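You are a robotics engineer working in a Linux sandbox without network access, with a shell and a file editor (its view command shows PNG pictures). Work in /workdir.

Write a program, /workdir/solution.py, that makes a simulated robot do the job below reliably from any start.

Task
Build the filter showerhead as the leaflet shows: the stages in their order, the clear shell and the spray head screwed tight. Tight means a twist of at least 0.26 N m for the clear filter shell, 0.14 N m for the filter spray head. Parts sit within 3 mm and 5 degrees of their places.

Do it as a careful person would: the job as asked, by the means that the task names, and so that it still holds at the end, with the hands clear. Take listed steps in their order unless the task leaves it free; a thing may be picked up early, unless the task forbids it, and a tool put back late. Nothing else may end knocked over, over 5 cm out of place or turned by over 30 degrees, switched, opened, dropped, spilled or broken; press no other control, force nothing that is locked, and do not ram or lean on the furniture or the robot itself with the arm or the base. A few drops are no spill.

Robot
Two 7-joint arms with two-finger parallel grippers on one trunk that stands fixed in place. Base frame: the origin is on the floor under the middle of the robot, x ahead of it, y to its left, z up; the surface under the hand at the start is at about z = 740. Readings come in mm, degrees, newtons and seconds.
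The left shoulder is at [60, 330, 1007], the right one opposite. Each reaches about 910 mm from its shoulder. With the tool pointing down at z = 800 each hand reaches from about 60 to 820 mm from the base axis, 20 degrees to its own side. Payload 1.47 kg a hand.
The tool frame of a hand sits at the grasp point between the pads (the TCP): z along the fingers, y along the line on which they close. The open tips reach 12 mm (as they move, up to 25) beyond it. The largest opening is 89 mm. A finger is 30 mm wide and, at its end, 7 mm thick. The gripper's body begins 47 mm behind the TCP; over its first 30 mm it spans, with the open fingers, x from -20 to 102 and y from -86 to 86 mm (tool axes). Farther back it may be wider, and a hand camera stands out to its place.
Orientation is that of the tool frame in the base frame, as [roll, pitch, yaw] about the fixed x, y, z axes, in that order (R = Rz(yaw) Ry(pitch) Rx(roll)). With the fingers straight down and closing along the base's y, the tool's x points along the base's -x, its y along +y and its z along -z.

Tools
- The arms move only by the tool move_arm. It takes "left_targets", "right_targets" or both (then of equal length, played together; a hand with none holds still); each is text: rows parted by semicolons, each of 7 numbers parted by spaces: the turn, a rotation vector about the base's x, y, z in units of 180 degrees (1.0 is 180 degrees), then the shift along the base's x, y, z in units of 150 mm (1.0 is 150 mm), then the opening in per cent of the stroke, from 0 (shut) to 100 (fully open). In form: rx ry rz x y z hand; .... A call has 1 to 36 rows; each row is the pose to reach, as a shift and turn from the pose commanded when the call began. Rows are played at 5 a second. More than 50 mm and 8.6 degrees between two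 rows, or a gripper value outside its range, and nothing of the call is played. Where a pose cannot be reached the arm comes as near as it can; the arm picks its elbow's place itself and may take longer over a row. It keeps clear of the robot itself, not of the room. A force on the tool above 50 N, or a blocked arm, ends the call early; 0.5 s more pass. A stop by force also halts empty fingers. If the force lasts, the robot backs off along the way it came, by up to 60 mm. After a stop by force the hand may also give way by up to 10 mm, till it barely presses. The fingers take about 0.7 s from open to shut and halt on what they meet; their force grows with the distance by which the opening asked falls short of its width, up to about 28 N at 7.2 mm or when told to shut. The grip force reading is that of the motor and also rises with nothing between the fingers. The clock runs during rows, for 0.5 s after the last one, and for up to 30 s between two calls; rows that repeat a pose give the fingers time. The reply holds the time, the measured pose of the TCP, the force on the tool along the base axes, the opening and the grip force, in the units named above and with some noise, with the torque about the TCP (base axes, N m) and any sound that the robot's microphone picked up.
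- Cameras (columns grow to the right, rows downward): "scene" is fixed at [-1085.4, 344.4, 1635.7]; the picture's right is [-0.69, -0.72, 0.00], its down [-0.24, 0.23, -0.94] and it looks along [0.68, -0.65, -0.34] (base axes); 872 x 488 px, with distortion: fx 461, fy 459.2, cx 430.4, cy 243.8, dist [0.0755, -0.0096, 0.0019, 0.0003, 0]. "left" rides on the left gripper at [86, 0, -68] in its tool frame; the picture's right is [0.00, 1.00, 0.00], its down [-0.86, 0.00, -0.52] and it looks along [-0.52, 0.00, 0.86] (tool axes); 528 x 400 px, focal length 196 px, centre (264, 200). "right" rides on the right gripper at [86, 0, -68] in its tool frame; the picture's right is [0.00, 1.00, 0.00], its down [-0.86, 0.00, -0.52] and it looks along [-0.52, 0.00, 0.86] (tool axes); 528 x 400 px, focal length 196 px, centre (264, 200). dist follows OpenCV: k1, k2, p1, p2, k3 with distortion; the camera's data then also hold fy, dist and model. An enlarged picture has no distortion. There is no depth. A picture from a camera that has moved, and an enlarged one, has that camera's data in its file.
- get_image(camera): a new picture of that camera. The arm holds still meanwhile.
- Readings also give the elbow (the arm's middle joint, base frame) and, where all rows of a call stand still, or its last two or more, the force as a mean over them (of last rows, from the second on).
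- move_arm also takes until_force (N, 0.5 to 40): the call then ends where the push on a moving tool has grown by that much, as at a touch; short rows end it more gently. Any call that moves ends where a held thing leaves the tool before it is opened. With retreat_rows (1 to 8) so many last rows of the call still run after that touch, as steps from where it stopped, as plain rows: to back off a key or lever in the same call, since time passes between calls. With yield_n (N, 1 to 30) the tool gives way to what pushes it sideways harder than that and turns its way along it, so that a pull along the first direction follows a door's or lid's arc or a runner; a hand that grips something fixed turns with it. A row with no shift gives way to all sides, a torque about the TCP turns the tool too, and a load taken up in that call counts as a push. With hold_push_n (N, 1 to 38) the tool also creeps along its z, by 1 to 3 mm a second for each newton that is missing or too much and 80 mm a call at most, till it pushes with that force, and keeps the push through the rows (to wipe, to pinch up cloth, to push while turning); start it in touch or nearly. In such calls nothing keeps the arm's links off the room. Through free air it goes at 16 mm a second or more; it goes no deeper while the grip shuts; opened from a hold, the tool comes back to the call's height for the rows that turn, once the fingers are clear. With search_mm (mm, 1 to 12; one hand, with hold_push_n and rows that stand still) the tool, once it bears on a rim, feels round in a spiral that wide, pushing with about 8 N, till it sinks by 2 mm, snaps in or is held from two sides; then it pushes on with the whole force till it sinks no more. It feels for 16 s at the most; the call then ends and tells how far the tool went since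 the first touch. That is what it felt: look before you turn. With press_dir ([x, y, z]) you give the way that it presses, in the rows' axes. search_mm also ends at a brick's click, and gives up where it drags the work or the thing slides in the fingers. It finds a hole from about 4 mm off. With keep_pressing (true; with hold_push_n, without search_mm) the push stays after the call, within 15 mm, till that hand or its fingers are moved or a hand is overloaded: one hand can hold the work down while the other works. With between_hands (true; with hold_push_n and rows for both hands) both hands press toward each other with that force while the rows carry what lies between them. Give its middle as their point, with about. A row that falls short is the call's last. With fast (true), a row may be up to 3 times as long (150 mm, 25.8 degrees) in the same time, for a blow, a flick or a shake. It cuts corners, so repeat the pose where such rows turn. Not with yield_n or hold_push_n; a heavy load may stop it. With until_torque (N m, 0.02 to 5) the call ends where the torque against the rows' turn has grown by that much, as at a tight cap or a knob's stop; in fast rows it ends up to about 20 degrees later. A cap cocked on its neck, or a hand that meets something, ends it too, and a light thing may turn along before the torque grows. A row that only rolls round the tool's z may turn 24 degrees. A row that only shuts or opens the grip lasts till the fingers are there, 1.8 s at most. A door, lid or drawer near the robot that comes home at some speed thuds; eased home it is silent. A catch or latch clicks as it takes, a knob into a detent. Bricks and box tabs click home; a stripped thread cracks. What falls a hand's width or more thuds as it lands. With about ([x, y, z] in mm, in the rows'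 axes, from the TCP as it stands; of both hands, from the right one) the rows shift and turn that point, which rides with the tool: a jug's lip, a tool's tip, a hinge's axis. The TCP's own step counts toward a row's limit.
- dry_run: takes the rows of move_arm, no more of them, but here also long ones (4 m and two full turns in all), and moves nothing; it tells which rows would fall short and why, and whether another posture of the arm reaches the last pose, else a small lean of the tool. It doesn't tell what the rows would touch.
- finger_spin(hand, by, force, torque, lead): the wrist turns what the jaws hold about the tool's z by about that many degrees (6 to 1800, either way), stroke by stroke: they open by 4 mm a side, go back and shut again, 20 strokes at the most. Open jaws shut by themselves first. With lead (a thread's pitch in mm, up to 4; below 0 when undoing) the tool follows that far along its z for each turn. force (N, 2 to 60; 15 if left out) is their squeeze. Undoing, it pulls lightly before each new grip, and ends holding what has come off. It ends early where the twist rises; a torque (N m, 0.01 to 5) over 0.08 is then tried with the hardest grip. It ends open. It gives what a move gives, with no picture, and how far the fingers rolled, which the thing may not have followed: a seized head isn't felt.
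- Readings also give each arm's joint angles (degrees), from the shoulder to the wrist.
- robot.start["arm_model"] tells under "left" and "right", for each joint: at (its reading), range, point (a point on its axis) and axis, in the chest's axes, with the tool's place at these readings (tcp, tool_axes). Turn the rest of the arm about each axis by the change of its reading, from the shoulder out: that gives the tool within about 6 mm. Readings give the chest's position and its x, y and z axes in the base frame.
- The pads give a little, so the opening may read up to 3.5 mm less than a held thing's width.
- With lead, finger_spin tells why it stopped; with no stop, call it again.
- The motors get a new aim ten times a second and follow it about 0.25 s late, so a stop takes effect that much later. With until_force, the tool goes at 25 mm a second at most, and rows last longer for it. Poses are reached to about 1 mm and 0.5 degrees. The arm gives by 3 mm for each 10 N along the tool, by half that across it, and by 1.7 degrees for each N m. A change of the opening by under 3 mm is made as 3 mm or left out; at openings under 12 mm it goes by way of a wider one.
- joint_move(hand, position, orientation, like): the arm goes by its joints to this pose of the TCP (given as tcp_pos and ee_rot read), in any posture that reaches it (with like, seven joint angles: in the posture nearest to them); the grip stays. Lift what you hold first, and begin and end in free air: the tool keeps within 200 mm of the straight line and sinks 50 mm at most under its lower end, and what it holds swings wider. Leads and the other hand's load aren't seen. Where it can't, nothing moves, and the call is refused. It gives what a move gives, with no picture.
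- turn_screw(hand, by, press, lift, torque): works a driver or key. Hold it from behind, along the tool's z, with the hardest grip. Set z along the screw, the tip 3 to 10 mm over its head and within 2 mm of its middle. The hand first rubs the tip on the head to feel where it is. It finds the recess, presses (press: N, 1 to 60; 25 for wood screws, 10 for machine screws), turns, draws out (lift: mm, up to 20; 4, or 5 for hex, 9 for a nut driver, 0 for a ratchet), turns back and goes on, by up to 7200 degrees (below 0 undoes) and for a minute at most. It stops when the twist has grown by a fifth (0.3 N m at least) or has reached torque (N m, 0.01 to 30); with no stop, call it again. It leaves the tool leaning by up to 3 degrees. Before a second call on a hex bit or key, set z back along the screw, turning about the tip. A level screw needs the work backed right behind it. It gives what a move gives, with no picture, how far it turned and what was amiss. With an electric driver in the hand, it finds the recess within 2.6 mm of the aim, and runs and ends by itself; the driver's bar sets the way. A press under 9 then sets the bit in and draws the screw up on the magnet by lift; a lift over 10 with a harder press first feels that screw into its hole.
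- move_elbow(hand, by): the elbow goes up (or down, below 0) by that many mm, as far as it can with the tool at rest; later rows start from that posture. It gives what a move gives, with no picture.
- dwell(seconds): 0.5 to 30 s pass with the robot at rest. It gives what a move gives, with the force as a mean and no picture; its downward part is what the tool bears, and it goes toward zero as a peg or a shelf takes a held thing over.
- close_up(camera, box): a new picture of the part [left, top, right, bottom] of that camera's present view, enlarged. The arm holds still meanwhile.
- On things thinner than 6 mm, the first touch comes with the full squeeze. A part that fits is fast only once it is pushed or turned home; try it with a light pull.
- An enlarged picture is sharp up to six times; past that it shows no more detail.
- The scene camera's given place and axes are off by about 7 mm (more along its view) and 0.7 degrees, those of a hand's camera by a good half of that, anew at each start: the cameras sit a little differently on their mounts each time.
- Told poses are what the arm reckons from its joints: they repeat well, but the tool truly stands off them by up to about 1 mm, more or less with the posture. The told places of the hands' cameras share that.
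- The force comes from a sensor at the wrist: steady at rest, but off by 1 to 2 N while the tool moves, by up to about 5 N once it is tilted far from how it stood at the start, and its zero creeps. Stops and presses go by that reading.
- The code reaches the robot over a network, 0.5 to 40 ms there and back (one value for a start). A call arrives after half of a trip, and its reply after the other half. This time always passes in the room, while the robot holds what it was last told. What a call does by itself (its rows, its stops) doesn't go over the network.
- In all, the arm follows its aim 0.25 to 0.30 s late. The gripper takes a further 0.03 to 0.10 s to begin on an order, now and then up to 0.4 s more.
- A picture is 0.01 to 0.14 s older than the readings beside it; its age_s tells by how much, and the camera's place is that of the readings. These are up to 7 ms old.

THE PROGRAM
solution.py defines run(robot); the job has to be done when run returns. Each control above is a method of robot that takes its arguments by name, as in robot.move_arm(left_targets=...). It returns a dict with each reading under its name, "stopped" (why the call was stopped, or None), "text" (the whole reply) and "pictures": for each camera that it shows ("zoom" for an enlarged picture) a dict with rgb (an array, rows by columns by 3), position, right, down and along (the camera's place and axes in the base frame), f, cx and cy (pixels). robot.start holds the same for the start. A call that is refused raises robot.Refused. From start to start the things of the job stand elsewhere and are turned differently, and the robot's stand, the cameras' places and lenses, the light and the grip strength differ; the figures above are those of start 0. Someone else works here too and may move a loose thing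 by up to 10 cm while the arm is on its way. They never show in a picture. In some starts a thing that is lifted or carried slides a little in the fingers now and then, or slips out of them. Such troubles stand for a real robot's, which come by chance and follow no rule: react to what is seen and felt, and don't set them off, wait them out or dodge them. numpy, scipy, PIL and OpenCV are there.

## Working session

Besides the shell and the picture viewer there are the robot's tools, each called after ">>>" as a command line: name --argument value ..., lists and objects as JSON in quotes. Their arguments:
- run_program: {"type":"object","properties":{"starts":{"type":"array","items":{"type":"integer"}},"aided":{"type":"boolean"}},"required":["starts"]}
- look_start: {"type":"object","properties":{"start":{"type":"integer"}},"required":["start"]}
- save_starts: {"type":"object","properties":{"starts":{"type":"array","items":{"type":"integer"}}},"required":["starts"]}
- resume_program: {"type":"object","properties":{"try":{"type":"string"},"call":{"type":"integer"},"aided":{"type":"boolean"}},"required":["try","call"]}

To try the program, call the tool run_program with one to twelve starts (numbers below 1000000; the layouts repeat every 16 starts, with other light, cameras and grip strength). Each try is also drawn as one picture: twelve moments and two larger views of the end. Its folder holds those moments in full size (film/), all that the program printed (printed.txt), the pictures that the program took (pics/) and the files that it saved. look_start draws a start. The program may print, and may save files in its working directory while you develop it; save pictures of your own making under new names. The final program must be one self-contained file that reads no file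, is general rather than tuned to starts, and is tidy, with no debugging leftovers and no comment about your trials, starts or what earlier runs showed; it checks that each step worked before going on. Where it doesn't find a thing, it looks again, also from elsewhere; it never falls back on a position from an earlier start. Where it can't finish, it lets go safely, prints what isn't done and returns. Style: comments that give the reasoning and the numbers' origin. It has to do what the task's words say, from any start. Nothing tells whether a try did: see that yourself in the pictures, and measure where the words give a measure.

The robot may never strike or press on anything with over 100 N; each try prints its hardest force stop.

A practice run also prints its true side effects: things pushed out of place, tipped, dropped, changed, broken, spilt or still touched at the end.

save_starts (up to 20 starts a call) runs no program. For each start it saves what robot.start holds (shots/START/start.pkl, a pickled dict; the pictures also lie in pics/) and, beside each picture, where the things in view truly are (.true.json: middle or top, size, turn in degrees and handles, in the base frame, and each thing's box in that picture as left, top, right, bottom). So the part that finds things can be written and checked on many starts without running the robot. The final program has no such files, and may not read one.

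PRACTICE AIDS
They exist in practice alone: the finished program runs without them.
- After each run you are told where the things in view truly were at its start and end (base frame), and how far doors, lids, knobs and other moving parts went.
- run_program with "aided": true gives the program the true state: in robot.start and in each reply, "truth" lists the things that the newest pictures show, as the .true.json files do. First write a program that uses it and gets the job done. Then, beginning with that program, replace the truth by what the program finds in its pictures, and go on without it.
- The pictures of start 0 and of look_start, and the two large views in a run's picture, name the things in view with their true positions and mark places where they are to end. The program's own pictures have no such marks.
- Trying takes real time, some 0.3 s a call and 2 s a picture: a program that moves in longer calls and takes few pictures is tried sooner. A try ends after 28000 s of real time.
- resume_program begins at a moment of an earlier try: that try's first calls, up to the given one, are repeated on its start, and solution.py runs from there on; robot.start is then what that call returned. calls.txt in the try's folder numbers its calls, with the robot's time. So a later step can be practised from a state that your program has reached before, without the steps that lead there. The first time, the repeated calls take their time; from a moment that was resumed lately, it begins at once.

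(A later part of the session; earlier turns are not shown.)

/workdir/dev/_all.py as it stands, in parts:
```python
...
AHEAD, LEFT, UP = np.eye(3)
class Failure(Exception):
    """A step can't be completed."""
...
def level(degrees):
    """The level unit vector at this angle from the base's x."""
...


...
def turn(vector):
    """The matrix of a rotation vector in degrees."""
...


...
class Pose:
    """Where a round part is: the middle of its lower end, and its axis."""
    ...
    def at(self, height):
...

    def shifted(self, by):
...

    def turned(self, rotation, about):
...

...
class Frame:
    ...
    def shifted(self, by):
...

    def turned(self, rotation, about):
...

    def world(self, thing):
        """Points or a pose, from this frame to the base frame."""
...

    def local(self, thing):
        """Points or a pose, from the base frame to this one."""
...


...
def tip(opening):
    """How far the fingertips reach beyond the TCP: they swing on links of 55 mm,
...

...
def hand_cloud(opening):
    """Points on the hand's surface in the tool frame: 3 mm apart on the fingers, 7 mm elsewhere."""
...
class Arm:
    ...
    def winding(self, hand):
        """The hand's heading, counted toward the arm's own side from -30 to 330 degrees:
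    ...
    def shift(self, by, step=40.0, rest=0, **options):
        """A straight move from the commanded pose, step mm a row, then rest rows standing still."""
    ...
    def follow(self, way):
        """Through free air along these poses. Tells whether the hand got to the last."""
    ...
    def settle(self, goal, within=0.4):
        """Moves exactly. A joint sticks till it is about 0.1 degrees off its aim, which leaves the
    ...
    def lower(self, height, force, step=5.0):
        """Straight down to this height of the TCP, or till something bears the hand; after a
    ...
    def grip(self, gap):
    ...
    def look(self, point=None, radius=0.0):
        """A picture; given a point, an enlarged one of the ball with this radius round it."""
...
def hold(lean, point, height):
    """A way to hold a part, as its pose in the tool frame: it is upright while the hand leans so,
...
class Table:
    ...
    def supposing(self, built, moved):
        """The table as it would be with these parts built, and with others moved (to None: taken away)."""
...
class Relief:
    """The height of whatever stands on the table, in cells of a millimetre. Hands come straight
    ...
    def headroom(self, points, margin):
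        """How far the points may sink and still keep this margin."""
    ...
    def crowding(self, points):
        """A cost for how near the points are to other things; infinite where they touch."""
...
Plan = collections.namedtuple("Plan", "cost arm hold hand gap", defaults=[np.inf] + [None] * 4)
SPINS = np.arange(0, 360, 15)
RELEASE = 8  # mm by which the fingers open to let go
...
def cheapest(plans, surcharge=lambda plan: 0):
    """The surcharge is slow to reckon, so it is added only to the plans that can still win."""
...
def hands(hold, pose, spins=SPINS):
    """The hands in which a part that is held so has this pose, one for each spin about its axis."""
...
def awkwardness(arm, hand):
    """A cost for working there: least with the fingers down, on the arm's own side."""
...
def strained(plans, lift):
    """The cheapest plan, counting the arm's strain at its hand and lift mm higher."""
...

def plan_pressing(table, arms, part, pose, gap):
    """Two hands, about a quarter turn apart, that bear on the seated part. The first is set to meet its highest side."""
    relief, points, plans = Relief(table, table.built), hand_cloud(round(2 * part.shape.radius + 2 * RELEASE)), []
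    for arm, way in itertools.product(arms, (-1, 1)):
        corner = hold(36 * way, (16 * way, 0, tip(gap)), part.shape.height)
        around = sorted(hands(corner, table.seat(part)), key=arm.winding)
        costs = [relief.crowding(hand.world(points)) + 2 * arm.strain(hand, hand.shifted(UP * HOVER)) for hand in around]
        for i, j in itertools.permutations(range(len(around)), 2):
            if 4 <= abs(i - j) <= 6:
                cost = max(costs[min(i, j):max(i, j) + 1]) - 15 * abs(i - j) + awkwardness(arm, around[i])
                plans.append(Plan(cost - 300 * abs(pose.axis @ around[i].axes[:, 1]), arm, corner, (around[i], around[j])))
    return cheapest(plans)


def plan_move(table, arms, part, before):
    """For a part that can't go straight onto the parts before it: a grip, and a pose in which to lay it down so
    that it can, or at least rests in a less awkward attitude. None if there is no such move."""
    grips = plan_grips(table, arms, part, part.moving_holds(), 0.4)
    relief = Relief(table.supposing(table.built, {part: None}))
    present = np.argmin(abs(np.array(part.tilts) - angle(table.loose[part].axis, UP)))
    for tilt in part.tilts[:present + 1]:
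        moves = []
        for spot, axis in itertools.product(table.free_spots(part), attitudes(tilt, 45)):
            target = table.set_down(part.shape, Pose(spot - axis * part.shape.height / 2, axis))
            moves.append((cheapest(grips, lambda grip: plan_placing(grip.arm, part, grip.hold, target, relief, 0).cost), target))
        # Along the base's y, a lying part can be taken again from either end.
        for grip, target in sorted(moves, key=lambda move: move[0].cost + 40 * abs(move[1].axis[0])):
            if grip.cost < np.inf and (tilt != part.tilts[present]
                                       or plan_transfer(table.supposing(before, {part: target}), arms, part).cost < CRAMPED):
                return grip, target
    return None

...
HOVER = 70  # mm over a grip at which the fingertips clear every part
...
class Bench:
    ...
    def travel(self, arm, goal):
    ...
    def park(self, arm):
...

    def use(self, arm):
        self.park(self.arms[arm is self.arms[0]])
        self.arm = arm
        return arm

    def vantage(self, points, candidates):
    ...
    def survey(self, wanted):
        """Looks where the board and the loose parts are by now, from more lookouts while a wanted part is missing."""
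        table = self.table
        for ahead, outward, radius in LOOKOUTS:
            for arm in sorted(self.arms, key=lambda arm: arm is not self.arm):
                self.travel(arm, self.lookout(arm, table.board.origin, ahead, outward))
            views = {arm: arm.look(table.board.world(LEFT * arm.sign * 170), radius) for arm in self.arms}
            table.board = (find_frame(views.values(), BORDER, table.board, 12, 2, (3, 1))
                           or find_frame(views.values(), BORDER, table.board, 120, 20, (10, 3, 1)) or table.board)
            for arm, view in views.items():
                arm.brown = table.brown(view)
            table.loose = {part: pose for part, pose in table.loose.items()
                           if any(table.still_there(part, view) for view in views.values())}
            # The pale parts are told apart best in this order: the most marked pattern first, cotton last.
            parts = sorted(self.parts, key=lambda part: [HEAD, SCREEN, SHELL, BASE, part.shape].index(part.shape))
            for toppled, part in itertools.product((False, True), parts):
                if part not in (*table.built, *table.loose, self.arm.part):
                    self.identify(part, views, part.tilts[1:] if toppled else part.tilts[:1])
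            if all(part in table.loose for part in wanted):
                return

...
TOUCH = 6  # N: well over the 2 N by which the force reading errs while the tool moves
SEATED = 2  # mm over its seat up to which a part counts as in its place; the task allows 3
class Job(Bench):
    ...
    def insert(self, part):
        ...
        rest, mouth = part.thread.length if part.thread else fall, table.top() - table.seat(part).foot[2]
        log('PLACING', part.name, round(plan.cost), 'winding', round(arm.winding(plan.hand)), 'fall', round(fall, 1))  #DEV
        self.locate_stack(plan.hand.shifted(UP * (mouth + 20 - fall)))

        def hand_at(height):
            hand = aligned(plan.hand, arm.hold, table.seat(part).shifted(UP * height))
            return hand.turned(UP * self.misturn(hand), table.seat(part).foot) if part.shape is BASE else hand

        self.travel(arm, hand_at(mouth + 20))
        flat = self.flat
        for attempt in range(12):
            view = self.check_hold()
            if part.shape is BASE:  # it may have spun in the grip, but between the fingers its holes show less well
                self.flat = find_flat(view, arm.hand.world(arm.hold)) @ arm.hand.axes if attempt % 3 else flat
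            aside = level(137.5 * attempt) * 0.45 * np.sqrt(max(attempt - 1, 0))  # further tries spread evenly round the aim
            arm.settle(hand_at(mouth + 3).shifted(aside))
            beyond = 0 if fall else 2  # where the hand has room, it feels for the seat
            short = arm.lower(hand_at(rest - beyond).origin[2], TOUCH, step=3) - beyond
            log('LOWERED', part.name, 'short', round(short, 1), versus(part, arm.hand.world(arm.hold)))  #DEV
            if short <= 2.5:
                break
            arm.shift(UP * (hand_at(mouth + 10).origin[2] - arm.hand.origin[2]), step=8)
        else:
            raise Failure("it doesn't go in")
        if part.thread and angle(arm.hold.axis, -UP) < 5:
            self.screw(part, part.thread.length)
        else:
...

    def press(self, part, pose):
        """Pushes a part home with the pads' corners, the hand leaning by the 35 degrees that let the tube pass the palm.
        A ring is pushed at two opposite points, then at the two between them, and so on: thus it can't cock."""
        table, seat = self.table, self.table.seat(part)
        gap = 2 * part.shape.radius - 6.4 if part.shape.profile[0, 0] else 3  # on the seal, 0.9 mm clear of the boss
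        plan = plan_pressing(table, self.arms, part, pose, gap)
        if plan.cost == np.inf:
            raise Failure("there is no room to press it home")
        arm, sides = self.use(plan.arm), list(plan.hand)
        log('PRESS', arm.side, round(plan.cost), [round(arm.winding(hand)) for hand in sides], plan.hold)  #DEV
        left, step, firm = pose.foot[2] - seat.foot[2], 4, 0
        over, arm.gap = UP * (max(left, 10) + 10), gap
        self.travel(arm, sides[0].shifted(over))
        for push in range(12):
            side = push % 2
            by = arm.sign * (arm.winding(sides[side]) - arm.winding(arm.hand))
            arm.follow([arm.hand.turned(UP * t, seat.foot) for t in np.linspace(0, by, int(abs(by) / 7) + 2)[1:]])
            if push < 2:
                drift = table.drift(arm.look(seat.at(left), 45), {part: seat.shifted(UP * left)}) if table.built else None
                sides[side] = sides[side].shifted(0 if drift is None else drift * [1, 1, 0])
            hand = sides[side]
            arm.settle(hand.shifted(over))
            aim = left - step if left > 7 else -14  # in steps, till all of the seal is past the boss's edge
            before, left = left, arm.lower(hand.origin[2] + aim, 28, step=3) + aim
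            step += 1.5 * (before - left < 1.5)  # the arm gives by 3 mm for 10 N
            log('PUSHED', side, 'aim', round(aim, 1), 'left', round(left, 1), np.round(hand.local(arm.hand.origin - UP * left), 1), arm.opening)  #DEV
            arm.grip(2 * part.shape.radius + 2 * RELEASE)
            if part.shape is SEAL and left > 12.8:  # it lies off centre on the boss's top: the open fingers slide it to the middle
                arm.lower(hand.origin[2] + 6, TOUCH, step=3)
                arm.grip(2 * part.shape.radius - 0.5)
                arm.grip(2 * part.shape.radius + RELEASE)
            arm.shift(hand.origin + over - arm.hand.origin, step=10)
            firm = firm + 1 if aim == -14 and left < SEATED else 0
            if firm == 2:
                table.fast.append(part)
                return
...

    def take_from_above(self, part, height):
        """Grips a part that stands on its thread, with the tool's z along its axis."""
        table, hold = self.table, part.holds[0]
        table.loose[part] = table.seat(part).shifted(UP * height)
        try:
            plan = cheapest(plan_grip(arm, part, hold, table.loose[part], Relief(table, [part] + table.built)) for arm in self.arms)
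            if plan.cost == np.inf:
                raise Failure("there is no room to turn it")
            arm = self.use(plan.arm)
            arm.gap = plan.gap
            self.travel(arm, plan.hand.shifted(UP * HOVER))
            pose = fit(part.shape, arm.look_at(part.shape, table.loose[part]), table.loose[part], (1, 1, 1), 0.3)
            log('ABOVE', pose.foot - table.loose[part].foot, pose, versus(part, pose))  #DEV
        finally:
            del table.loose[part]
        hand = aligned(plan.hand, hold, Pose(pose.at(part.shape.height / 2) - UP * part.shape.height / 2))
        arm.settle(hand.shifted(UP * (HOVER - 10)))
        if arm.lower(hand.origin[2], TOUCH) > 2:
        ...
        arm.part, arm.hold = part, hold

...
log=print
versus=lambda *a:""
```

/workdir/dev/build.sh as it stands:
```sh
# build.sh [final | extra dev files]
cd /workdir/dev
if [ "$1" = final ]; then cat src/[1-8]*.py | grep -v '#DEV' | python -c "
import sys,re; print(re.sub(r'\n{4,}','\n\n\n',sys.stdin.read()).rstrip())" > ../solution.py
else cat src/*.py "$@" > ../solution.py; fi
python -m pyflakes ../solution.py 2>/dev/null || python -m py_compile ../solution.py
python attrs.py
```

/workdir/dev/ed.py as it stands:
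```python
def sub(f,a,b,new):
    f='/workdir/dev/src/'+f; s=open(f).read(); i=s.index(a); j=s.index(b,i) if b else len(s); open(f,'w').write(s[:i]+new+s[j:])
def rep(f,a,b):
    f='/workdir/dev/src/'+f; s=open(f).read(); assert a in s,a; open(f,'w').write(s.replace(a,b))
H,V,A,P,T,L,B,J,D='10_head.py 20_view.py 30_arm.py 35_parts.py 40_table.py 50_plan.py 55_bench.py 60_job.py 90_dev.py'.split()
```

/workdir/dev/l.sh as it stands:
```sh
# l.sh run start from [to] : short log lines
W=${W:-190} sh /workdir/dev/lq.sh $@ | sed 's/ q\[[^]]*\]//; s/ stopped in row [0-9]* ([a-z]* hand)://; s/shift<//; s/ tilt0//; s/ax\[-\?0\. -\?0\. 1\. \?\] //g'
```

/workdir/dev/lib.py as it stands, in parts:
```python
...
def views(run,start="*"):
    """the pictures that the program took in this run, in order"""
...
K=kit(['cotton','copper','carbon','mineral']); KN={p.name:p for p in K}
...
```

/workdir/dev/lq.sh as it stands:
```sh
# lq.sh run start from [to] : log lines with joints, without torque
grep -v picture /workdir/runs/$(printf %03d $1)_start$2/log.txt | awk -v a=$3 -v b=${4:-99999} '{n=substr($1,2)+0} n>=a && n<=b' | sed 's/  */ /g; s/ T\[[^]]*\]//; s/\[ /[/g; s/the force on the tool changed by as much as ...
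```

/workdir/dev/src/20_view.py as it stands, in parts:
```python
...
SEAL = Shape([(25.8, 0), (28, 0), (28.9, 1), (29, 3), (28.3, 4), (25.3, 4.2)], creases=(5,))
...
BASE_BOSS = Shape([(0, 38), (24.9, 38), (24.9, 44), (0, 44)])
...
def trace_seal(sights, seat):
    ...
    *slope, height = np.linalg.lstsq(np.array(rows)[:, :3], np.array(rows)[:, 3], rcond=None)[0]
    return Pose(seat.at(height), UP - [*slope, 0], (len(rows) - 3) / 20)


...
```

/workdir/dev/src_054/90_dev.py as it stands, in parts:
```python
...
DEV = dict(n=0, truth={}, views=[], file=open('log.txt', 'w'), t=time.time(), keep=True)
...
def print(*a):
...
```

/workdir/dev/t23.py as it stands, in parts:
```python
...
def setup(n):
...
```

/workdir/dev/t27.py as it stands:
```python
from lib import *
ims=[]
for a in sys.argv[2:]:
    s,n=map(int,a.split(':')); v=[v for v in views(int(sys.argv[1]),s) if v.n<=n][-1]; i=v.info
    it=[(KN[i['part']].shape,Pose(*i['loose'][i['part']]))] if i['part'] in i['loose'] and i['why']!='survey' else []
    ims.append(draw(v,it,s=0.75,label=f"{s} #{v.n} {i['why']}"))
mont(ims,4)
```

```bash
cd /workdir/dev && cat > /tmp/e.py <<'E'
from ed import *
sub(J,'    def press(self','    def take_from_above','''    def press(self, part, pose):
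        """Pushes a part home with the pads' corners. A ring is pushed at two opposite points,
        then at the two between them, and so on: thus it can't cock."""
        table, seat, width = self.table, self.table.seat(part), 2 * part.shape.radius
        left, step, firm = pose.foot[2] - seat.foot[2], 4, 0
        for push, plan in enumerate(plan_pressing(table, self.arms, part, pose) * 6):
            arm = self.use(plan.arm)
            arm.gap = plan.gap + 0.4 * max(push - 2, 0) * (left > 9)  # if it doesn't budge, a pad may be standing on the boss
            self.travel(arm, plan.hand.shifted(UP * (left + 12)))
            drift = table.drift(arm.look(seat.at(left), 45), {part: seat.shifted(UP * left)}) if table.built else None
            hand = plan.hand.shifted(0 if drift is None else drift * [1, 1, 0])
            arm.settle(hand.shifted(UP * (left + 10)))
            aim = left - step if left > 7 else -14  # in steps, till all of the seal is past the boss's edge
            before, left = left, arm.lower(hand.origin[2] + aim, 28, step=3) + aim
            step += 1.5 * (before - left < 1.5)  # the arm gives by 3 mm for 10 N
            log('PUSHED', arm.side, round(arm.winding(hand)), plan.hold.axis[0] > 0, 'aim', round(aim, 1), 'left', round(left, 1), np.round(hand.local(arm.hand.origin - UP * left), 1), arm.opening)  #DEV
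            arm.grip(width + RELEASE)
            if part.shape is SEAL and left > 12.8:  # it lies off centre on the boss's top, so the fingers slide it to the middle
                arm.lower(hand.origin[2] + 6, TOUCH, step=3)
                arm.grip(width - 0.5)
                arm.grip(width + RELEASE)
            firm = firm + 1 if aim == -14 and left < SEATED else 0
            if firm == 2:
                table.fast.append(part)
                return
        raise Failure("it doesn't go home")

''')
sub(L,'def plan_pressing','def plan_move','''def plan_pressing(table, arms, part, pose):
    """Two hands whose pads' corners bear crosswise on the seated part; the first is set to meet its highest side.
    They lean by 38 degrees, which lets the tube pass the palm."""
    gap = 2 * part.shape.radius - 6.4 if part.shape.profile[0, 0] else 3  # on the seal, 0.9 mm clear of the boss
    relief, points, plans = Relief(table, table.built), hand_cloud(round(2 * part.shape.radius + RELEASE)), []
    for arm, way in itertools.product(arms, (-1, 1)):
        corner = hold(38 * way, (16 * way, 0, tip(gap)), part.shape.height)
        for hand in hands(corner, table.seat(part)):
            cost = relief.crowding(hand.world(points)) + awkwardness(arm, hand) + 15 * way  # leaning back, the camera sees more
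            plans.append(strained([Plan(cost, arm, corner, hand, gap)], HOVER))

    def cost(pair):
        first, second = (plan.hand.axes[:, 1] for plan in pair)
        return (pair[0].cost + pair[1].cost + 60 * (pair[0].arm is not pair[1].arm)
                + 400 * (first @ second) ** 2 - 400 * abs(pose.axis @ first))

    pairs = list(itertools.permutations([plan for plan in plans if plan.arm], 2))
    if not pairs:
        raise Failure("there is no room to press it home")
    return min(pairs, key=cost)


''')
E
PYTHONPATH=. python /tmp/e.py; cat > t32.py <<'E'
from t23 import *
for n in map(int,sys.argv[1:]):
    tb,arms=setup(n); o=[]
    for k,w in ((1,0),(1,90),(1,135)):
        p=K[k]; t=tb.supposing(K[:k],{p:None}); G=plan_pressing(t,arms,p,Pose(t.seat(p).foot,turn(level(w)*5)@UP))
        o.append('/'.join(f"{g.arm.side[0]}{'-+'[int(g.hold.axis[0]<0)]}{g.arm.winding(g.hand):.0f}({g.cost:.0f})" for g in G))
    print(n,*o,flush=True)
E
export OMP_NUM_THREADS=1; python -c "import lib"; (python t32.py 0 1 2 3 4 5 6 7 > o1 2>&1 &  sleep 2; python t32.py 8 9 10 11 12 13 14 15 > o2 2>&1; wait); cat o1 o2; echo "LAST='seal'" > x5.py; python resume.py 54 75 158 x5.py
```

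```text
0 r-195(37)/r-105(25) r-105(25)/r-195(37) r-195(37)/r-105(25)
1 r-195(31)/r-105(45) r-105(45)/r-195(31) r-195(31)/r-105(45)
2 r-210(27)/r-120(35) r-120(35)/r-210(27) r-210(27)/r-120(35)
3 l-195(30)/l-105(37) l-105(37)/l-195(30) l-105(37)/l-195(30)
4 r-180(77)/r-225(75) r-225(75)/r-180(77) r-225(75)/r-180(77)
5 r-195(29)/r-105(28) r-105(28)/r-195(29) r-195(29)/r-105(28)
6 l-180(38)/l-90(29) l-90(29)/l-180(38) r-195(29)/r-105(36)
7 l-30(91)/r-45(43) r-45(43)/l-30(91) r-45(43)/l-30(91)
8 l-180(32)/l-90(47) l-90(47)/l-180(32) l-90(47)/l-180(32)
9 l-195(32)/l-105(27) l-105(27)/l-195(32) l-105(27)/l-195(32)
10 l-195(30)/l-105(29) l-105(29)/l-195(30) l-105(29)/l-195(30)
11 r-30(29)/r-120(74) r-120(74)/r-30(29) r-30(29)/r-120(74)
12 r-195(52)/r-105(41) r-105(41)/r-195(52) r-195(52)/r-105(41)
13 l-180(56)/l-90(26) l-90(26)/l-180(56) l-105(37)/l-195(44)
14 r-195(29)/r-105(33) r-105(33)/r-195(29) r-195(29)/r-105(33)
15 l-180(51)/l-90(42) l-90(42)/l-180(51) l-90(42)/l-180(51)
unknown attrs: []
unused: ['LAST'] []
```

>>> resume_program --try "054_start75" --call 158 --aided true

```text
start 75: the program ran to its end; ended at 923 s after 358 calls; force stops 2, the hardest at 54 N; side effects: none; picture: runs/055_start75/film.png
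truly, at the start (base frame, mm): shower filter base middle [294.0, -84.0, 809.0], turned -26.0 degrees; filter housing seal middle [359.0, 84.0, 757.0], turned -90.0 degrees; steel filter screen middle [359.0, 175.0, 758.0], turned -90.0 degrees; cotton filter stage middle [512.0, -214.0, 755.0], turned 38.0 degrees; copper filter stage middle [503.0, 284.0, 747.0], turned -125.0 degrees; carbon filter stage middle [287.0, 75.0, 755.0], turned 104.0 degrees; mineral filter stage middle [475.0, 104.0, 755.0], turned 76.0 degrees; steel filter screen middle [359.0, -255.0, 758.0], turned -90.0 degrees; flow restrictor middle [325.0, -24.0, 757.0], turned -178.0 degrees; clear filter shell middle [546.0, -24.0, 776.0], turned 90.0 degrees; filter spray head middle [573.0, 65.0, 780.0], turned -178.0 degrees; brown work board middle [444.0, -40.0, 752.0], turned -90.0 degrees; shower filter leaflet middle [751.0, 8.0, 873.0], turned -91.0 degrees
truly, at the end (base frame, mm): shower filter base middle [408.0, -8.0, 777.0], turned -107.0 degrees; filter housing seal middle [429.0, -16.0, 787.0], turned -117.0 degrees; steel filter screen middle [359.0, 175.0, 758.0], turned -90.0 degrees; cotton filter stage middle [512.0, -214.0, 755.0], turned 38.0 degrees; copper filter stage middle [503.0, 284.0, 747.0], turned -125.0 degrees; carbon filter stage middle [286.0, 75.0, 755.0], turned 104.0 degrees; mineral filter stage middle [475.0, 104.0, 755.0], turned 76.0 degrees; steel filter screen middle [359.0, -255.0, 758.0], turned -90.0 degrees; flow restrictor middle [325.0, -24.0, 757.0], turned -178.0 degrees; clear filter shell middle [364.0, -160.0, 776.0], turned 147.0 degrees; filter spray head middle [573.0, 65.0, 780.0], turned -178.0 degrees
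truly, parts that move: heated towel rail switch slides from 0 (shut) to 13 (open) mm: 0 at the start, 0 to 0 on the way, 0 at the end
#274 seal: it isn't in sight.
#299 seal: it isn't in sight.
#323 seal: it isn't in sight.
#357 seal: it isn't in sight.
#382 seal: it isn't in sight.
#420 seal: it isn't in sight.
#453 seal: it isn't in sight.
#478 seal: it isn't in sight.
#513 seal: it isn't in sight.
#513 Stopped: the seal can't be put in its place. Not in place: seal, lower screen, cotton stag
516 calls 166 pictures 929 s, cpu 152
```

```bash
cd /workdir/dev && sh l.sh 55 75 158 250 | grep -E 'STACK|PUSHED|LOCATE|lower|PRINT' | cut -c1-170
```

```text
#160 LOCATE [-0.98 -1.59 0.13] [469.5 -40.3 747.1] q0.67 ERR[0.2 -0.1 -0.9] true tilt 0 yaw -31.0
#160 STACK seal [0. 0. 14.63] [470.3 -38.6 791.6] ax[0.14 0.12 0.98] q0.45 ERR[-0.4 1.7 1.6] true tilt 3 yaw -12.0
#163 LOCATE [-0.98 -1.59 0.13] [469.5 -40.3 747.1] q0.67 ERR[0.2 -0.1 -0.9] true tilt 0 yaw -31.0
#163 LOCATE [-0.71 -0.01 0.41] [469.7 -38.5 747.4] q0.75 ERR[0.5 1.4 -0.6] true tilt 0 yaw -31.0
#163 STACK seal [0. 0. 12.32] [470.3 -38.6 789.3] ax[0.14 0.03 0.99] q1.00 ERR[-0.4 1.5 -0.6] true tilt 3 yaw -12.0
#169 LOCATE [-0.84 -0.94 0.16] [469.4 -39.4 747.1] q0.81 ERR[0.4 0.5 -0.9] true tilt 0 yaw -31.0
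#174 lower<press l t348 p[469.1 -39.2 819.6] w90 tilt38 F[-1.1 -0.7 3.7] op52.5 g1.2
#175 lower<press l t348 p[469.1 -38.7 819.2] w90 tilt38 F[-0.4 -0.5 -1. ] op51.9 g0.2
#175 PUSHED left 90 True aim 8.3 left 10.9 [0. 0.3 0.5] 51.9
#179 LOCATE [0.03 -0.83 0.13] [470.5 -39.4 747.1] q0.80 ERR[1.2 0.6 -0.9] true tilt 0 yaw -31.0
#182 lower<press l t361 p[469.8 -40.3 817.3] w180 tilt38 F[-1.5 0.5 5.6] op53.1 g3.3
#183 lower<press l t362 p[469.6 -40.3 817.8] w180 tilt38 F[0. -1.1 1.3] op52.5 g0.8
#183 PUSHED left 180 True aim 5.4 left 8.6 [0.6 0.9 -0.1] 52.5
#187 LOCATE [-0.58 -0.79 0.11] [469.8 -39.3 747.1] q0.74 ERR[0.6 0.6 -0.9] true tilt 0 yaw -31.0
#190 lower<press l t374 p[468.7 -38.7 813.8] w90 tilt38 F[-2.9 0. 3.9] op51.9 g1.4
#190 PUSHED left 90 True aim 3.1 left 5.1 [0.4 1. 0.3] 51.9
#194 LOCATE [0.29 -0.46 0.43] [470.7 -39. 747.4] q0.88 ERR[1.5 1. -0.6] true tilt 0 yaw -30.0
#199 lower<press l t391 p[470. -38.9 805.8] w181 tilt38 F[-5.8 5.7 22.4] op54.9 g7.5
#200 lower<press l t392 p[469.1 -39.4 807.2] w180 tilt38 F[-1.7 0.1 4.2] op52.8 g3.5
#200 PUSHED left 180 True aim -14 left -2.9 [0.6 0.4 -1.3] 52.8
#204 LOCATE [4.08 -1.45 0.01] [474.2 -40. 747. ] q0.31 ERR[0.4 1. -17. ] true tilt 4 yaw -122.0
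#212 lower<press l t412 p[472.5 -38. 820.6] w90 tilt38 F[-2.7 1. 5.1] op54.0 g14.7 the force on the tool passed its limit at 54 
#212 PUSHED left 90 True aim -14 left 11.9 [0.5 -2.2 0.4] 54.0
#216 LOCATE [6.12 5.12 0.04] [476.4 -33.4 747. ] q0.25 ERR[37.4 12.5 -6. ] true tilt 35 yaw -109.0
#218 lower<press l t423 p[469.8 -39.7 814.9] w180 tilt38 F[0. -1.1 2.9] op52.8 g0.8
#218 PUSHED left 180 True aim 4.9 left 6.2 [0.5 1.1 0.4] 52.8
#222 LOCATE [-4.7 -5.69 0.01] [465.4 -44.3 747. ] q0.26 ERR[30.6 -19.2 -5. ] true tilt 42 yaw -111.0
#230 lower<press l t443 p[467.2 -40.8 823.2] w90 tilt37 F[-0.3 -0.4 5.3] op57.6 g1.0 the force on the tool passed its limit at 5
#231 lower<press l t445 p[466.4 -41.2 793.8] w90 tilt37 F[-2.6 -1.8 1.7] op52.5 g1.6
#231 PUSHED left 90 True aim -14 left -14.9 [3. 3.9 2.3] 52.5
#235 LOCATE [6.58 -5.17 -0.02] [476.9 -43.7 746.9] q0.24 ERR[66.8 -32.8 26.9] true tilt 108 yaw -115.0
#240 lower<press l t461 p[472.3 -37.2 798.3] w180 tilt38 F[4.3 2.5 11.5] op56.7 g2.2
#241 lower<press l t462 p[470.7 -38.6 799.8] w180 tilt38 F[2.2 1.3 8.1] op56.4 g1.3
#241 PUSHED left 180 True aim -14 left -10.4 [2.1 0. -0.2] 56.4
#248 LOCATE [-5.07 1.26 0.2 ] [465.3 -37.1 747.2] ax[-0. -0.01 1. ] q0.19 ERR[57.2 -29.4 31.2] true tilt 114 yaw -107.0
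#248 STACK seal [0. 0. 0.] [470.3 -38.6 777. ] q-0.10 ERR[41.3 -22.6 -7.9] true tilt 104 yaw -117.0
```

```bash
cd /workdir/dev && sh l.sh 55 75 199 204 | grep -v LOCATE| cut -c1-150; cat > /tmp/a.py <<'E'
from lib import *
V=views(55,75)
for v in V:
    if v.info['why']=='press' and v.n<210: print(v.n,[(v.info['truths'][k]['centre'],v.info['truths'][k]['tilt']) for k in('seal','base')])
E
PYTHONPATH=. python /tmp/a.py; python t27.py 55 75:169 75:179 75:194 75:204
```

```text
#199 lower<press l t391 p[470. -38.9 805.8] w181 tilt38 F[-5.8 5.7 22.4] op54.9 g7.5
#200 lower<press l t392 p[469.1 -39.4 807.2] w180 tilt38 F[-1.7 0.1 4.2] op52.8 g3.5
#200 PUSHED left 180 True aim -14 left -2.9 [0.6 0.4 -1.3] 52.8
#201 grip<press l t394 p[469.1 -39.5 807.4] w180 tilt38 F[-0.8 0.7 0. ] op65.7 g0.1
#202 follow<travel<press l t399 p[470.3 -36.8 845.5] w100 tilt30 F[-0.3 -0.2 -1.9] op52.8 g2.4
#203 follow<travel<press l t401 p[471.5 -38.9 821.9] w90 tilt38 F[-1.2 0.2 5.1] op52.8 g2.5Traceback (most recent call last):
  File "/tmp/a.py", line 1, in <module>
    from lib import *
  File "/workdir/dev/lib.py", line 4, in <module>
    from _all import *
  File "/workdir/dev/_all.py", line 6, in <module>
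    import cv2
ModuleNotFoundError: No module named 'cv2'
```

View /workdir/dev/a.png

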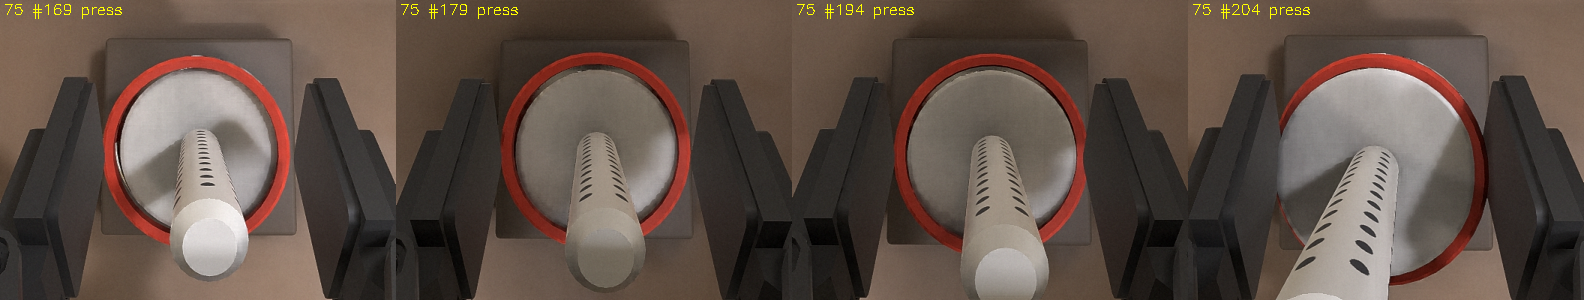

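```bash
cd /workdir/dev && cat > /tmp/e.py <<'E'
from ed import *
rep(J,'''            firm = firm + 1 if aim''','''            arm.shift(UP * 25, step=8)
            firm = firm + 1 if aim''')
rep(J,'''{part: seat.shifted(UP * left)}) if table.built else None
            hand = plan.hand.shifted(0 if drift is None else drift * [1, 1, 0])
''','''{part: seat.shifted(UP * left)}) if table.built else 0 * UP
            if drift is None:
                raise Failure("the work isn't where it was")
            hand = plan.hand.shifted(drift * [1, 1, 0])
''')
rep(J,"arm.opening)  #DEV\n            arm.grip(width + RELEASE)","arm.opening, 'was', versus(part, seat))  #DEV\n            arm.grip(width + RELEASE)")
E
PYTHONPATH=. python /tmp/e.py; python resume.py 54 75 158 x5.py
```

```text
unknown attrs: []
unused: ['LAST'] []
```

>>> resume_program --try "054_start75" --call 158 --aided true

```text
start 75: the program ran to its end; ended at 428 s after 62 calls; force stops 0; side effects: none; picture: runs/056_start75/film.png
truly, at the start (base frame, mm): shower filter base middle [294.0, -84.0, 809.0], turned -26.0 degrees; filter housing seal middle [359.0, 84.0, 757.0], turned -90.0 degrees; steel filter screen middle [359.0, 175.0, 758.0], turned -90.0 degrees; cotton filter stage middle [512.0, -214.0, 755.0], turned 38.0 degrees; copper filter stage middle [503.0, 284.0, 747.0], turned -125.0 degrees; carbon filter stage middle [287.0, 75.0, 755.0], turned 104.0 degrees; mineral filter stage middle [475.0, 104.0, 755.0], turned 76.0 degrees; steel filter screen middle [359.0, -255.0, 758.0], turned -90.0 degrees; flow restrictor middle [325.0, -24.0, 757.0], turned -178.0 degrees; clear filter shell middle [546.0, -24.0, 776.0], turned 90.0 degrees; filter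 spray head middle [573.0, 65.0, 780.0], turned -178.0 degrees; brown work board middle [444.0, -40.0, 752.0], turned -90.0 degrees; shower filter leaflet middle [751.0, 8.0, 873.0], turned -91.0 degrees
truly, at the end (base frame, mm): shower filter base middle [469.0, -40.0, 809.0], turned -30.0 degrees; filter housing seal middle [469.0, -41.0, 782.0], turned -10.0 degrees; steel filter screen middle [359.0, 175.0, 758.0], turned -90.0 degrees; cotton filter stage middle [512.0, -214.0, 755.0], turned 38.0 degrees; copper filter stage middle [503.0, 284.0, 747.0], turned -125.0 degrees; carbon filter stage middle [287.0, 75.0, 755.0], turned 104.0 degrees; mineral filter stage middle [475.0, 104.0, 755.0], turned 76.0 degrees; steel filter screen middle [359.0, -255.0, 758.0], turned -90.0 degrees; flow restrictor middle [325.0, -24.0, 757.0], turned -178.0 degrees; clear filter shell middle [363.0, -160.0, 776.0], turned 155.0 degrees; filter spray head middle [573.0, 65.0, 780.0], turned -178.0 degrees; brown work board middle [444.0, -40.0, 752.0], turned -90.0 degrees; shower filter leaflet middle [751.0, 8.0, 873.0], turned -91.0 degrees
220 calls 9 pictures 152 s, cpu 7
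```

```bash
cd /workdir/dev && sh l.sh 56 75 164 250 | grep -E 'STACK|PUSHED|lower|PRINT' | cut -c1-150
```

```text
#174 lower<press l t348 p[469.4 -38.6 818.4] w90 tilt38 F[-2.1 0.1 2.3] op52.5 g1.4
#174 PUSHED left 90 True aim 8.3 left 9.7 [0.3 0.4 0.2] 52.5 was ERR[-0.7 1.4 -12.9] true tilt 4 yaw -12.0
#182 lower<press l t361 p[469.4 -40.7 816.5] w180 tilt38 F[-1.5 0.7 5. ] op52.5 g3.1
#183 lower<press l t362 p[469.4 -40.8 816.6] w180 tilt38 F[0.1 -0.7 2.3] op52.5 g2.2
#183 PUSHED left 180 True aim 5.7 left 7.8 [0. 1.4 -0.1] 52.5 was ERR[0.3 1.4 -9.9] true tilt 10 yaw -12.0
#190 lower<press l t374 p[468.4 -39.7 813.7] w90 tilt38 F[-3.9 -0.4 2.7] op52.5 g3.2
#190 PUSHED left 90 True aim 3.8 left 5.0 [1. 1.6 0.8] 52.5 was ERR[0.3 1.4 -8.9] true tilt 6 yaw -11.0
#199 lower<press l t391 p[470. -39.7 806.1] w180 tilt38 F[-5.9 5.6 24.5] op54.9 g8.8
#200 lower<press l t392 p[469.7 -39.7 807.4] w180 tilt38 F[-1.1 0.3 2.7] op53.1 g4.4
#200 PUSHED left 180 True aim -14 left -2.6 [0.8 0.6 -1. ] 53.1 was ERR[1.3 0.4 -5.9] true tilt 11 yaw -12.0
#212 lower<press l t412 p[469.6 -40.4 805.4] w90 tilt38 F[-4.8 1.3 21.7] op54.3 g6.5
#213 lower<press l t413 p[469.2 -39.4 806.9] w90 tilt38 F[-0.7 -1.8 2.5] op53.1 g3.6
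#213 PUSHED left 90 True aim -14 left -3.3 [2. 0.3 -0.4] 53.1 was ERR[3.3 1.4 -3.9] true tilt 8 yaw -10.0
#217 STACK seal [0. 0. 2.81] [470.3 -38.6 779.8] ax[-0.07 -0.07 0.99] q0.45 ERR[1.1 2.3 -0.1] true tilt 4 yaw -10.0
#220 STACK seal [0. 0. 1.55] [470.3 -38.6 778.5] ax[-0.07 -0.01 1. ] q1.00 ERR[1.1 2.4 -1.4] true tilt 4 yaw -10.0
#220 PRINT The seal is in its place.
```

```bash
cd /workdir/dev && cat > /tmp/e.py <<'E'
from ed import *
sub(J,'    def press(self','    def take_from_above','''    def press(self, part, pose):
        """Walks a part down with the fingertips, from two sides in turn and in small steps, so that it can't cock."""
        table, seat = self.table, self.table.seat(part)
        _, arm, _, sides, gap = plan_pressing(table, self.arms, part, pose)
        log('PRESS', arm.side, [round(arm.winding(hand)) for hand in sides])  #DEV
        left, step, firm = pose.foot[2] - seat.foot[2], 4.5, 0
        relief, points = Relief(table, table.built), hand_cloud(round(gap + RELEASE)) + AHEAD * 2
        over = UP * (6 + max(12, left, *(-relief.headroom(sides[0].turned(UP * t, seat.foot).world(points), 8) for t in SPINS)))
        self.use(arm).gap = gap
        self.travel(arm, sides[0].shifted(over))
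        for push in range(14):
            arm.gap = gap + 0.4 * max(push - 1, 0) * (left > 9)  # if it doesn't budge, a pad may be standing on the boss
            by = arm.sign * (arm.winding(sides[push % 2]) - arm.winding(arm.hand))
            arm.follow([arm.hand.turned(UP * t, seat.foot) for t in np.linspace(0, by, int(abs(by) / 7) + 2)[1:]])
            if push < 2 and table.built:
                drift = table.drift(arm.look(seat.at(left), 45), {part: seat.shifted(UP * left)})
                sides[push] = sides[push].shifted(0 if drift is None else drift * [1, 1, 0])
            hand, before = sides[push % 2], left
            arm.settle(hand.shifted(over))
            aim, force = left - step if left > 4 else -14, min(4 * step, 36)
            left = arm.lower(hand.origin[2] + max(aim, 10.5 - step), force, step=2) + max(aim, 10.5 - step)
            if left < 8.5:  # past the boss's edge (10 mm), the pads close in on it so that they can't slide off the seal
                arm.grip(gap - 3.2)
                left = arm.lower(hand.origin[2] + aim, force, step=2) + aim
            elif left > 12.8:  # this side of the seal lies on the boss's top, so the pads drag it outward
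                arm.shift(hand.axes[:, 0] * 3 - UP * 4, step=1, until_force=force)
            step += 1.5 * (before - left < 1.5 and SEATED < left < 12.8)  # it takes more force; the arm gives by 3 mm for 10 N
            log('PUSHED', push % 2, 'aim', round(aim, 1), 'left', round(left, 1), np.round(hand.local(arm.hand.origin), 1), arm.opening)  #DEV
            arm.grip(gap + RELEASE)
            arm.shift(hand.origin + over - arm.hand.origin, step=10)
            firm = firm + 1 if aim == -14 and left < SEATED else 0
            if firm == 2:
                table.fast.append(part)
                return
        raise Failure("it doesn't go home")

''')
sub(L,'def plan_pressing','def plan_move','''def plan_pressing(table, arms, part, pose):
    """A plan with two hands whose fingertips bear on the seated part. On a ring the palm has to pass the tube,
    28 mm off the axis, so each hand bears on one half of it only, with the pads' corners."""
    aside, gap = (28, 2 * np.sqrt((part.shape.radius - 3) ** 2 - (28 - 16) ** 2)) if part.shape.profile[0, 0] else (0, 3)
    relief, points = Relief(table, table.built), hand_cloud(round(gap + RELEASE)) + AHEAD * 2  # it may brush the tube
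    around, plans = list(hands(hold(0, (-aside, 0, tip(gap)), part.shape.height), table.seat(part))), []
    for arm in arms:
        costs = [strained([Plan(relief.crowding(hand.world(points)) + awkwardness(arm, hand), arm, hand=hand)], HOVER).cost
                 for hand in around]
        # Best are the highest side first, then the opposite one, 12 spins on.
        plans += [Plan(costs[i] + costs[i - apart] + 20 * abs(apart - 12) + 150 * pose.axis @ around[i].axes[:, 0],
                       arm, None, [around[i], around[i - apart]], gap) for i in range(len(around)) for apart in range(9, 16)]
    if not cheapest(plans).arm:
        raise Failure("there is no room to press it home")
    return cheapest(plans)


''')
rep(J,'''        self.travel(arm, hand_at(mouth + 20))
''','''        if part.shape is SEAL:  # it passes the tube with room to spare, but has to meet the boss exactly
            mouth = max(rest, BASE_BOSS.height - part.seat)
        self.travel(arm, hand_at(mouth + 20))
''')
rep(J,'''            aside = level(137.5 * attempt) * 0.45 * np.sqrt(max(attempt - 1, 0))  # further tries spread evenly round the aim
''','''            aside = level(137.5 * attempt) * 0.45 * np.sqrt(max(attempt - 1, 0))  # further tries spread evenly round the aim
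            drift = table.drift(view, {part: arm.hand.world(arm.hold)}) if part.shape is SEAL else None
            if drift is not None:
                table.board = table.board.shifted(drift * [1, 1, 0])
''')
E
PYTHONPATH=. python /tmp/e.py; python resume.py 54 75 158 x5.py
```

```text
unknown attrs: []
unused: ['LAST'] []
```

>>> resume_program --try "054_start75" --call 158 --aided true

```text
start 75: the program ran to its end; ended at 668 s after 200 calls; force stops 0; side effects: none; picture: runs/057_start75/film.png
truly, at the start (base frame, mm): shower filter base middle [294.0, -84.0, 809.0], turned -26.0 degrees; filter housing seal middle [359.0, 84.0, 757.0], turned -90.0 degrees; steel filter screen middle [359.0, 175.0, 758.0], turned -90.0 degrees; cotton filter stage middle [512.0, -214.0, 755.0], turned 38.0 degrees; copper filter stage middle [503.0, 284.0, 747.0], turned -125.0 degrees; carbon filter stage middle [287.0, 75.0, 755.0], turned 104.0 degrees; mineral filter stage middle [475.0, 104.0, 755.0], turned 76.0 degrees; steel filter screen middle [359.0, -255.0, 758.0], turned -90.0 degrees; flow restrictor middle [325.0, -24.0, 757.0], turned -178.0 degrees; clear filter shell middle [546.0, -24.0, 776.0], turned 90.0 degrees; filter spray head middle [573.0, 65.0, 780.0], turned -178.0 degrees; brown work board middle [444.0, -40.0, 752.0], turned -90.0 degrees; shower filter leaflet middle [751.0, 8.0, 873.0], turned -91.0 degrees
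truly, at the end (base frame, mm): shower filter base middle [470.0, -41.0, 809.0], turned -30.0 degrees; filter housing seal middle [470.0, -40.0, 780.0], turned -21.0 degrees; steel filter screen middle [360.0, 174.0, 758.0], turned -90.0 degrees; cotton filter stage middle [512.0, -215.0, 755.0], turned 38.0 degrees; copper filter stage middle [503.0, 284.0, 747.0], turned -125.0 degrees; carbon filter stage middle [288.0, 74.0, 755.0], turned 104.0 degrees; mineral filter stage middle [476.0, 103.0, 755.0], turned 76.0 degrees; steel filter screen middle [359.0, -256.0, 758.0], turned -90.0 degrees; flow restrictor middle [326.0, -25.0, 757.0], turned -178.0 degrees; clear filter shell middle [364.0, -161.0, 776.0], turned 154.0 degrees; filter spray head middle [574.0, 64.0, 780.0], turned -178.0 degrees; brown work board middle [445.0, -41.0, 752.0], turned -90.0 degrees; shower filter leaflet middle [751.0, 8.0, 873.0], turned -91.0 degrees
#311 seal: it doesn't go home.
358 calls 10 pictures 643 s, cpu 8
```

```bash
cd /workdir/dev && sh l.sh 57 75 164 290 | grep -E 'STACK|PUSHED|LOCATE|PRINT|PRESS' | cut -c1-150
```

```text
#168 LOCATE [5.62 -0.54 0.14] [475.9 -39. 747.1] q0.52 ERR[6.9 0.8 -0.9] true tilt 0 yaw -31.0
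#177 PUSHED 0 aim 7.8 left 19.8 [-2.2 2.7 -19.2] 45.9
#182 LOCATE [-1.35 -0.37 0.32] [468.9 -38.9 747.3] q0.82 ERR[-0.1 1. -0.7] true tilt 0 yaw -32.0
#187 PUSHED 1 aim 15.3 left 15.9 [2.8 -0.4 -12.7] 45.9
#201 PUSHED 0 aim 11.4 left 19.6 [-0.2 1.3 -19.6] 45.9
#208 PUSHED 1 aim 15.1 left 15.0 [3.3 0.3 -11.2] 47.1
#222 PUSHED 0 aim 10.5 left 19.0 [0.4 0.4 -18.9] 47.1
#229 PUSHED 1 aim 14.5 left 14.9 [3.6 0.1 -11.2] 48.0
#242 PUSHED 0 aim 10.4 left 18.8 [1. 0.5 -18.6] 48.0
#248 PUSHED 1 aim 14.3 left 14.4 [3.1 -0.6 -10.4] 48.0
#262 PUSHED 0 aim 9.9 left 19.4 [-0.1 1.1 -19.5] 49.2
#270 PUSHED 1 aim 14.9 left 15.0 [3. -0.3 -10.6] 49.2
#284 PUSHED 0 aim 10.5 left 19.3 [0.2 0.9 -19.3] 50.1
```

```bash
cd /workdir/dev && cat > /tmp/e.py <<'E'
from ed import *
sub(J,'''            if push < 2 and table.built:''','''            hand, before = sides''','')
rep(J,'''        table, seat = self.table, self.table.seat(part)
        _, arm, _, sides, gap = plan_pressing(table, self.arms, part, pose)
''','''        table = self.table
        table.board = table.board.shifted((pose.foot - table.seat(part).foot) * [1, 1, 0])
        seat, (_, arm, _, sides, gap) = table.seat(part), plan_pressing(table, self.by_turn(), part, pose)
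''')
rep(J,"elif left > 12.8:","elif left > max(12.8, aim + 3):")
rep(L,'''    for arm in arms:
        costs = [strained([Plan(relief.crowding(hand.world(points)) + awkwardness(arm, hand), arm, hand=hand)], HOVER).cost
                 for hand in around]
''','''    for arm, change in zip(arms, (0, 30)):  # the arm that has just looked knows the place best
        costs = [strained([Plan(relief.crowding(hand.world(points)) + awkwardness(arm, hand) + change, arm, hand=hand)], HOVER).cost
                 for hand in around]
''')
rep(B,'''    def use(self, arm):''','''    def by_turn(self):
        """The arm that is at work, then the other."""
        return sorted(self.arms, key=lambda arm: arm is not self.arm)

    def use(self, arm):''')
rep(B,"for arm in sorted(self.arms, key=lambda arm: arm is not self.arm):","for arm in self.by_turn():")
rep(B,'''        self.park(self.arms[arm is self.arms[0]])
        self.arm = arm
''','''        self.arm = arm
        self.park(self.by_turn()[1])
''')
rep(V,"    return Pose(seat.at(height), UP","    drift = sum(sight[2] for sight in sights) / max(len(sights), 1)\n    return Pose(seat.at(height) + drift * np.array([1, 1, 0]), UP")
E
PYTHONPATH=. python /tmp/e.py; python resume.py 54 75 158 x5.py
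```

```text
unknown attrs: []
unused: ['LAST'] []
```

>>> resume_program --try "054_start75" --call 158 --aided true

```text
start 75: the program ran to its end; ended at 573 s after 140 calls; force stops 0; side effects: none; picture: runs/058_start75/film.png
truly, at the start (base frame, mm): shower filter base middle [294.0, -84.0, 809.0], turned -26.0 degrees; filter housing seal middle [359.0, 84.0, 757.0], turned -90.0 degrees; steel filter screen middle [359.0, 175.0, 758.0], turned -90.0 degrees; cotton filter stage middle [512.0, -214.0, 755.0], turned 38.0 degrees; copper filter stage middle [503.0, 284.0, 747.0], turned -125.0 degrees; carbon filter stage middle [287.0, 75.0, 755.0], turned 104.0 degrees; mineral filter stage middle [475.0, 104.0, 755.0], turned 76.0 degrees; steel filter screen middle [359.0, -255.0, 758.0], turned -90.0 degrees; flow restrictor middle [325.0, -24.0, 757.0], turned -178.0 degrees; clear filter shell middle [546.0, -24.0, 776.0], turned 90.0 degrees; filter spray head middle [573.0, 65.0, 780.0], turned -178.0 degrees; brown work board middle [444.0, -40.0, 752.0], turned -90.0 degrees; shower filter leaflet middle [751.0, 8.0, 873.0], turned -91.0 degrees
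truly, at the end (base frame, mm): shower filter base middle [470.0, -40.0, 809.0], turned -30.0 degrees; filter housing seal middle [470.0, -40.0, 780.0], turned -11.0 degrees; steel filter screen middle [359.0, 175.0, 758.0], turned -90.0 degrees; cotton filter stage middle [512.0, -214.0, 755.0], turned 38.0 degrees; copper filter stage middle [503.0, 284.0, 747.0], turned -125.0 degrees; carbon filter stage middle [287.0, 75.0, 755.0], turned 104.0 degrees; mineral filter stage middle [475.0, 104.0, 755.0], turned 76.0 degrees; steel filter screen middle [359.0, -255.0, 758.0], turned -90.0 degrees; flow restrictor middle [325.0, -24.0, 757.0], turned -178.0 degrees; clear filter shell middle [364.0, -160.0, 776.0], turned 154.0 degrees; filter spray head middle [573.0, 65.0, 780.0], turned -178.0 degrees; brown work board middle [444.0, -40.0, 752.0], turned -90.0 degrees; shower filter leaflet middle [751.0, 8.0, 873.0], turned -91.0 degrees
298 calls 4 pictures 387 s, cpu 6
```

```bash
cd /workdir/dev && sh l.sh 58 75 164 290 | grep -E 'STACK|PUSHED|PRINT|PRESS' | cut -c1-150
```

```text
#174 PUSHED 0 aim 7.8 left 13.6 [0.4 0.4 -13.8] 46.5
#181 PUSHED 1 aim 9.1 left 9.7 [0.3 -0.3 -9.7] 46.5
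#190 PUSHED 0 aim 5.2 left 11.0 [-0.2 0.3 -12.2] 46.5
#199 PUSHED 1 aim 5.0 left 5.7 [0.9 0.6 -5.7] 43.2
#208 PUSHED 0 aim -0.3 left 11.0 [0.1 -0. -11.7] 46.8
#219 PUSHED 1 aim 3.5 left 5.2 [0.9 0.8 -5.2] 44.1
#227 PUSHED 0 aim -2.3 left 10.2 [-0.2 0.5 -11.2] 46.8
#237 PUSHED 1 aim 1.2 left 2.4 [0.8 -0.8 -2.4] 49.5
#246 PUSHED 0 aim -14 left 9.7 [-0.4 1.1 -11.3] 44.1
#261 PUSHED 1 aim -0.8 left 4.6 [0.5 -1.6 -5. ] 43.2
#271 PUSHED 0 aim -5.9 left 1.7 [0.1 0.8 -2.5] 43.2
#280 PUSHED 1 aim -14 left 0.7 [0.4 -1. -2.1] 42.9
```

```bash
cd /workdir/dev && cat > /tmp/e.py <<'E'
from ed import *
sub(J,'    def press(self','    def take_from_above','''    def press(self, part, pose):
        """Walks a part down with the fingertips, from two sides in turn and in small steps, so that it can't cock."""
        table = self.table
        table.board = table.board.shifted((pose.foot - table.seat(part).foot) * [1, 1, 0])
        seat, (_, arm, _, sides, gap) = table.seat(part), plan_pressing(table, self.by_turn(), part, pose)
        log('PRESS', arm.side, [round(arm.winding(hand)) for hand in sides])  #DEV
        left, steps, firm = pose.foot[2] - seat.foot[2], [4.5, 4.5], 0
        relief, points = Relief(table, table.built), hand_cloud(round(gap + RELEASE)) + AHEAD * 2
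        over = UP * (6 + max(12, left, *(-relief.headroom(sides[0].turned(UP * t, seat.foot).world(points), 8) for t in SPINS)))
        self.use(arm).gap = gap
        if part.shape is SEAL and left > 11.3:
            # It may lie off centre, one side on the boss's top (14 mm). The pads' edges push the other side
            # in: 4.4 mm behind their place for pressing they just meet a centred seal.
            back = sides[1].axes[:, 0]
            self.travel(arm, sides[1].shifted(over + back * 14))
            arm.settle(sides[1].shifted(over + back * 14))
            arm.lower(sides[1].origin[2] + 5, TOUCH, step=3)
            arm.shift(back * (4.4 - 14), step=1.5, rest=1, until_force=TOUCH)
            arm.shift(back * 4)
            arm.shift(over - UP * 5, step=10)
            arm.settle(sides[1].shifted(over), 1)
        else:
            self.travel(arm, sides[0].shifted(over))
        for push, side in enumerate([0, 1] * 7):
            hand, other, step = sides[side], left, steps[side]
            arm.gap = gap + 0.4 * max(push - 1, 0) * (left > 9)  # if it doesn't budge, a pad may be standing on the boss
            by = arm.sign * (arm.winding(hand) - arm.winding(arm.hand))
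            arm.follow([arm.hand.turned(UP * t, seat.foot) for t in np.linspace(0, by, int(abs(by) / 7) + 2)[1:]])
            arm.settle(hand.shifted(over))
            aim, force = other - step if other > 4 else -14, min(4 * step, 36)
            left = arm.lower(hand.origin[2] + max(aim, 10.5 - step), force, step=2) + max(aim, 10.5 - step)
            if left < 8.5:  # past the boss's edge (10 mm), the pads close in on it so that they can't slide off the seal
                arm.grip(gap - 3.2)
                left = arm.lower(hand.origin[2] + aim, force, step=2) + aim
            steps[side] += 1.5 * (left > max(other - 1.5, SEATED))  # it takes more force; the arm gives by 3 mm for 10 N
            log('PUSHED', side, 'aim', round(aim, 1), 'left', round(left, 1), np.round(hand.local(arm.hand.origin), 1), arm.opening)  #DEV
            arm.grip(gap + RELEASE)
            arm.shift(hand.origin + over - arm.hand.origin, step=10)
            firm = firm + 1 if aim == -14 and left < SEATED else 0
            if firm == 2:
                table.fast.append(part)
                return
        raise Failure("it doesn't go home")

''')
E
PYTHONPATH=. python /tmp/e.py; python resume.py 54 75 158 x5.py
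```

```text
unknown attrs: []
unused: ['LAST'] []
```

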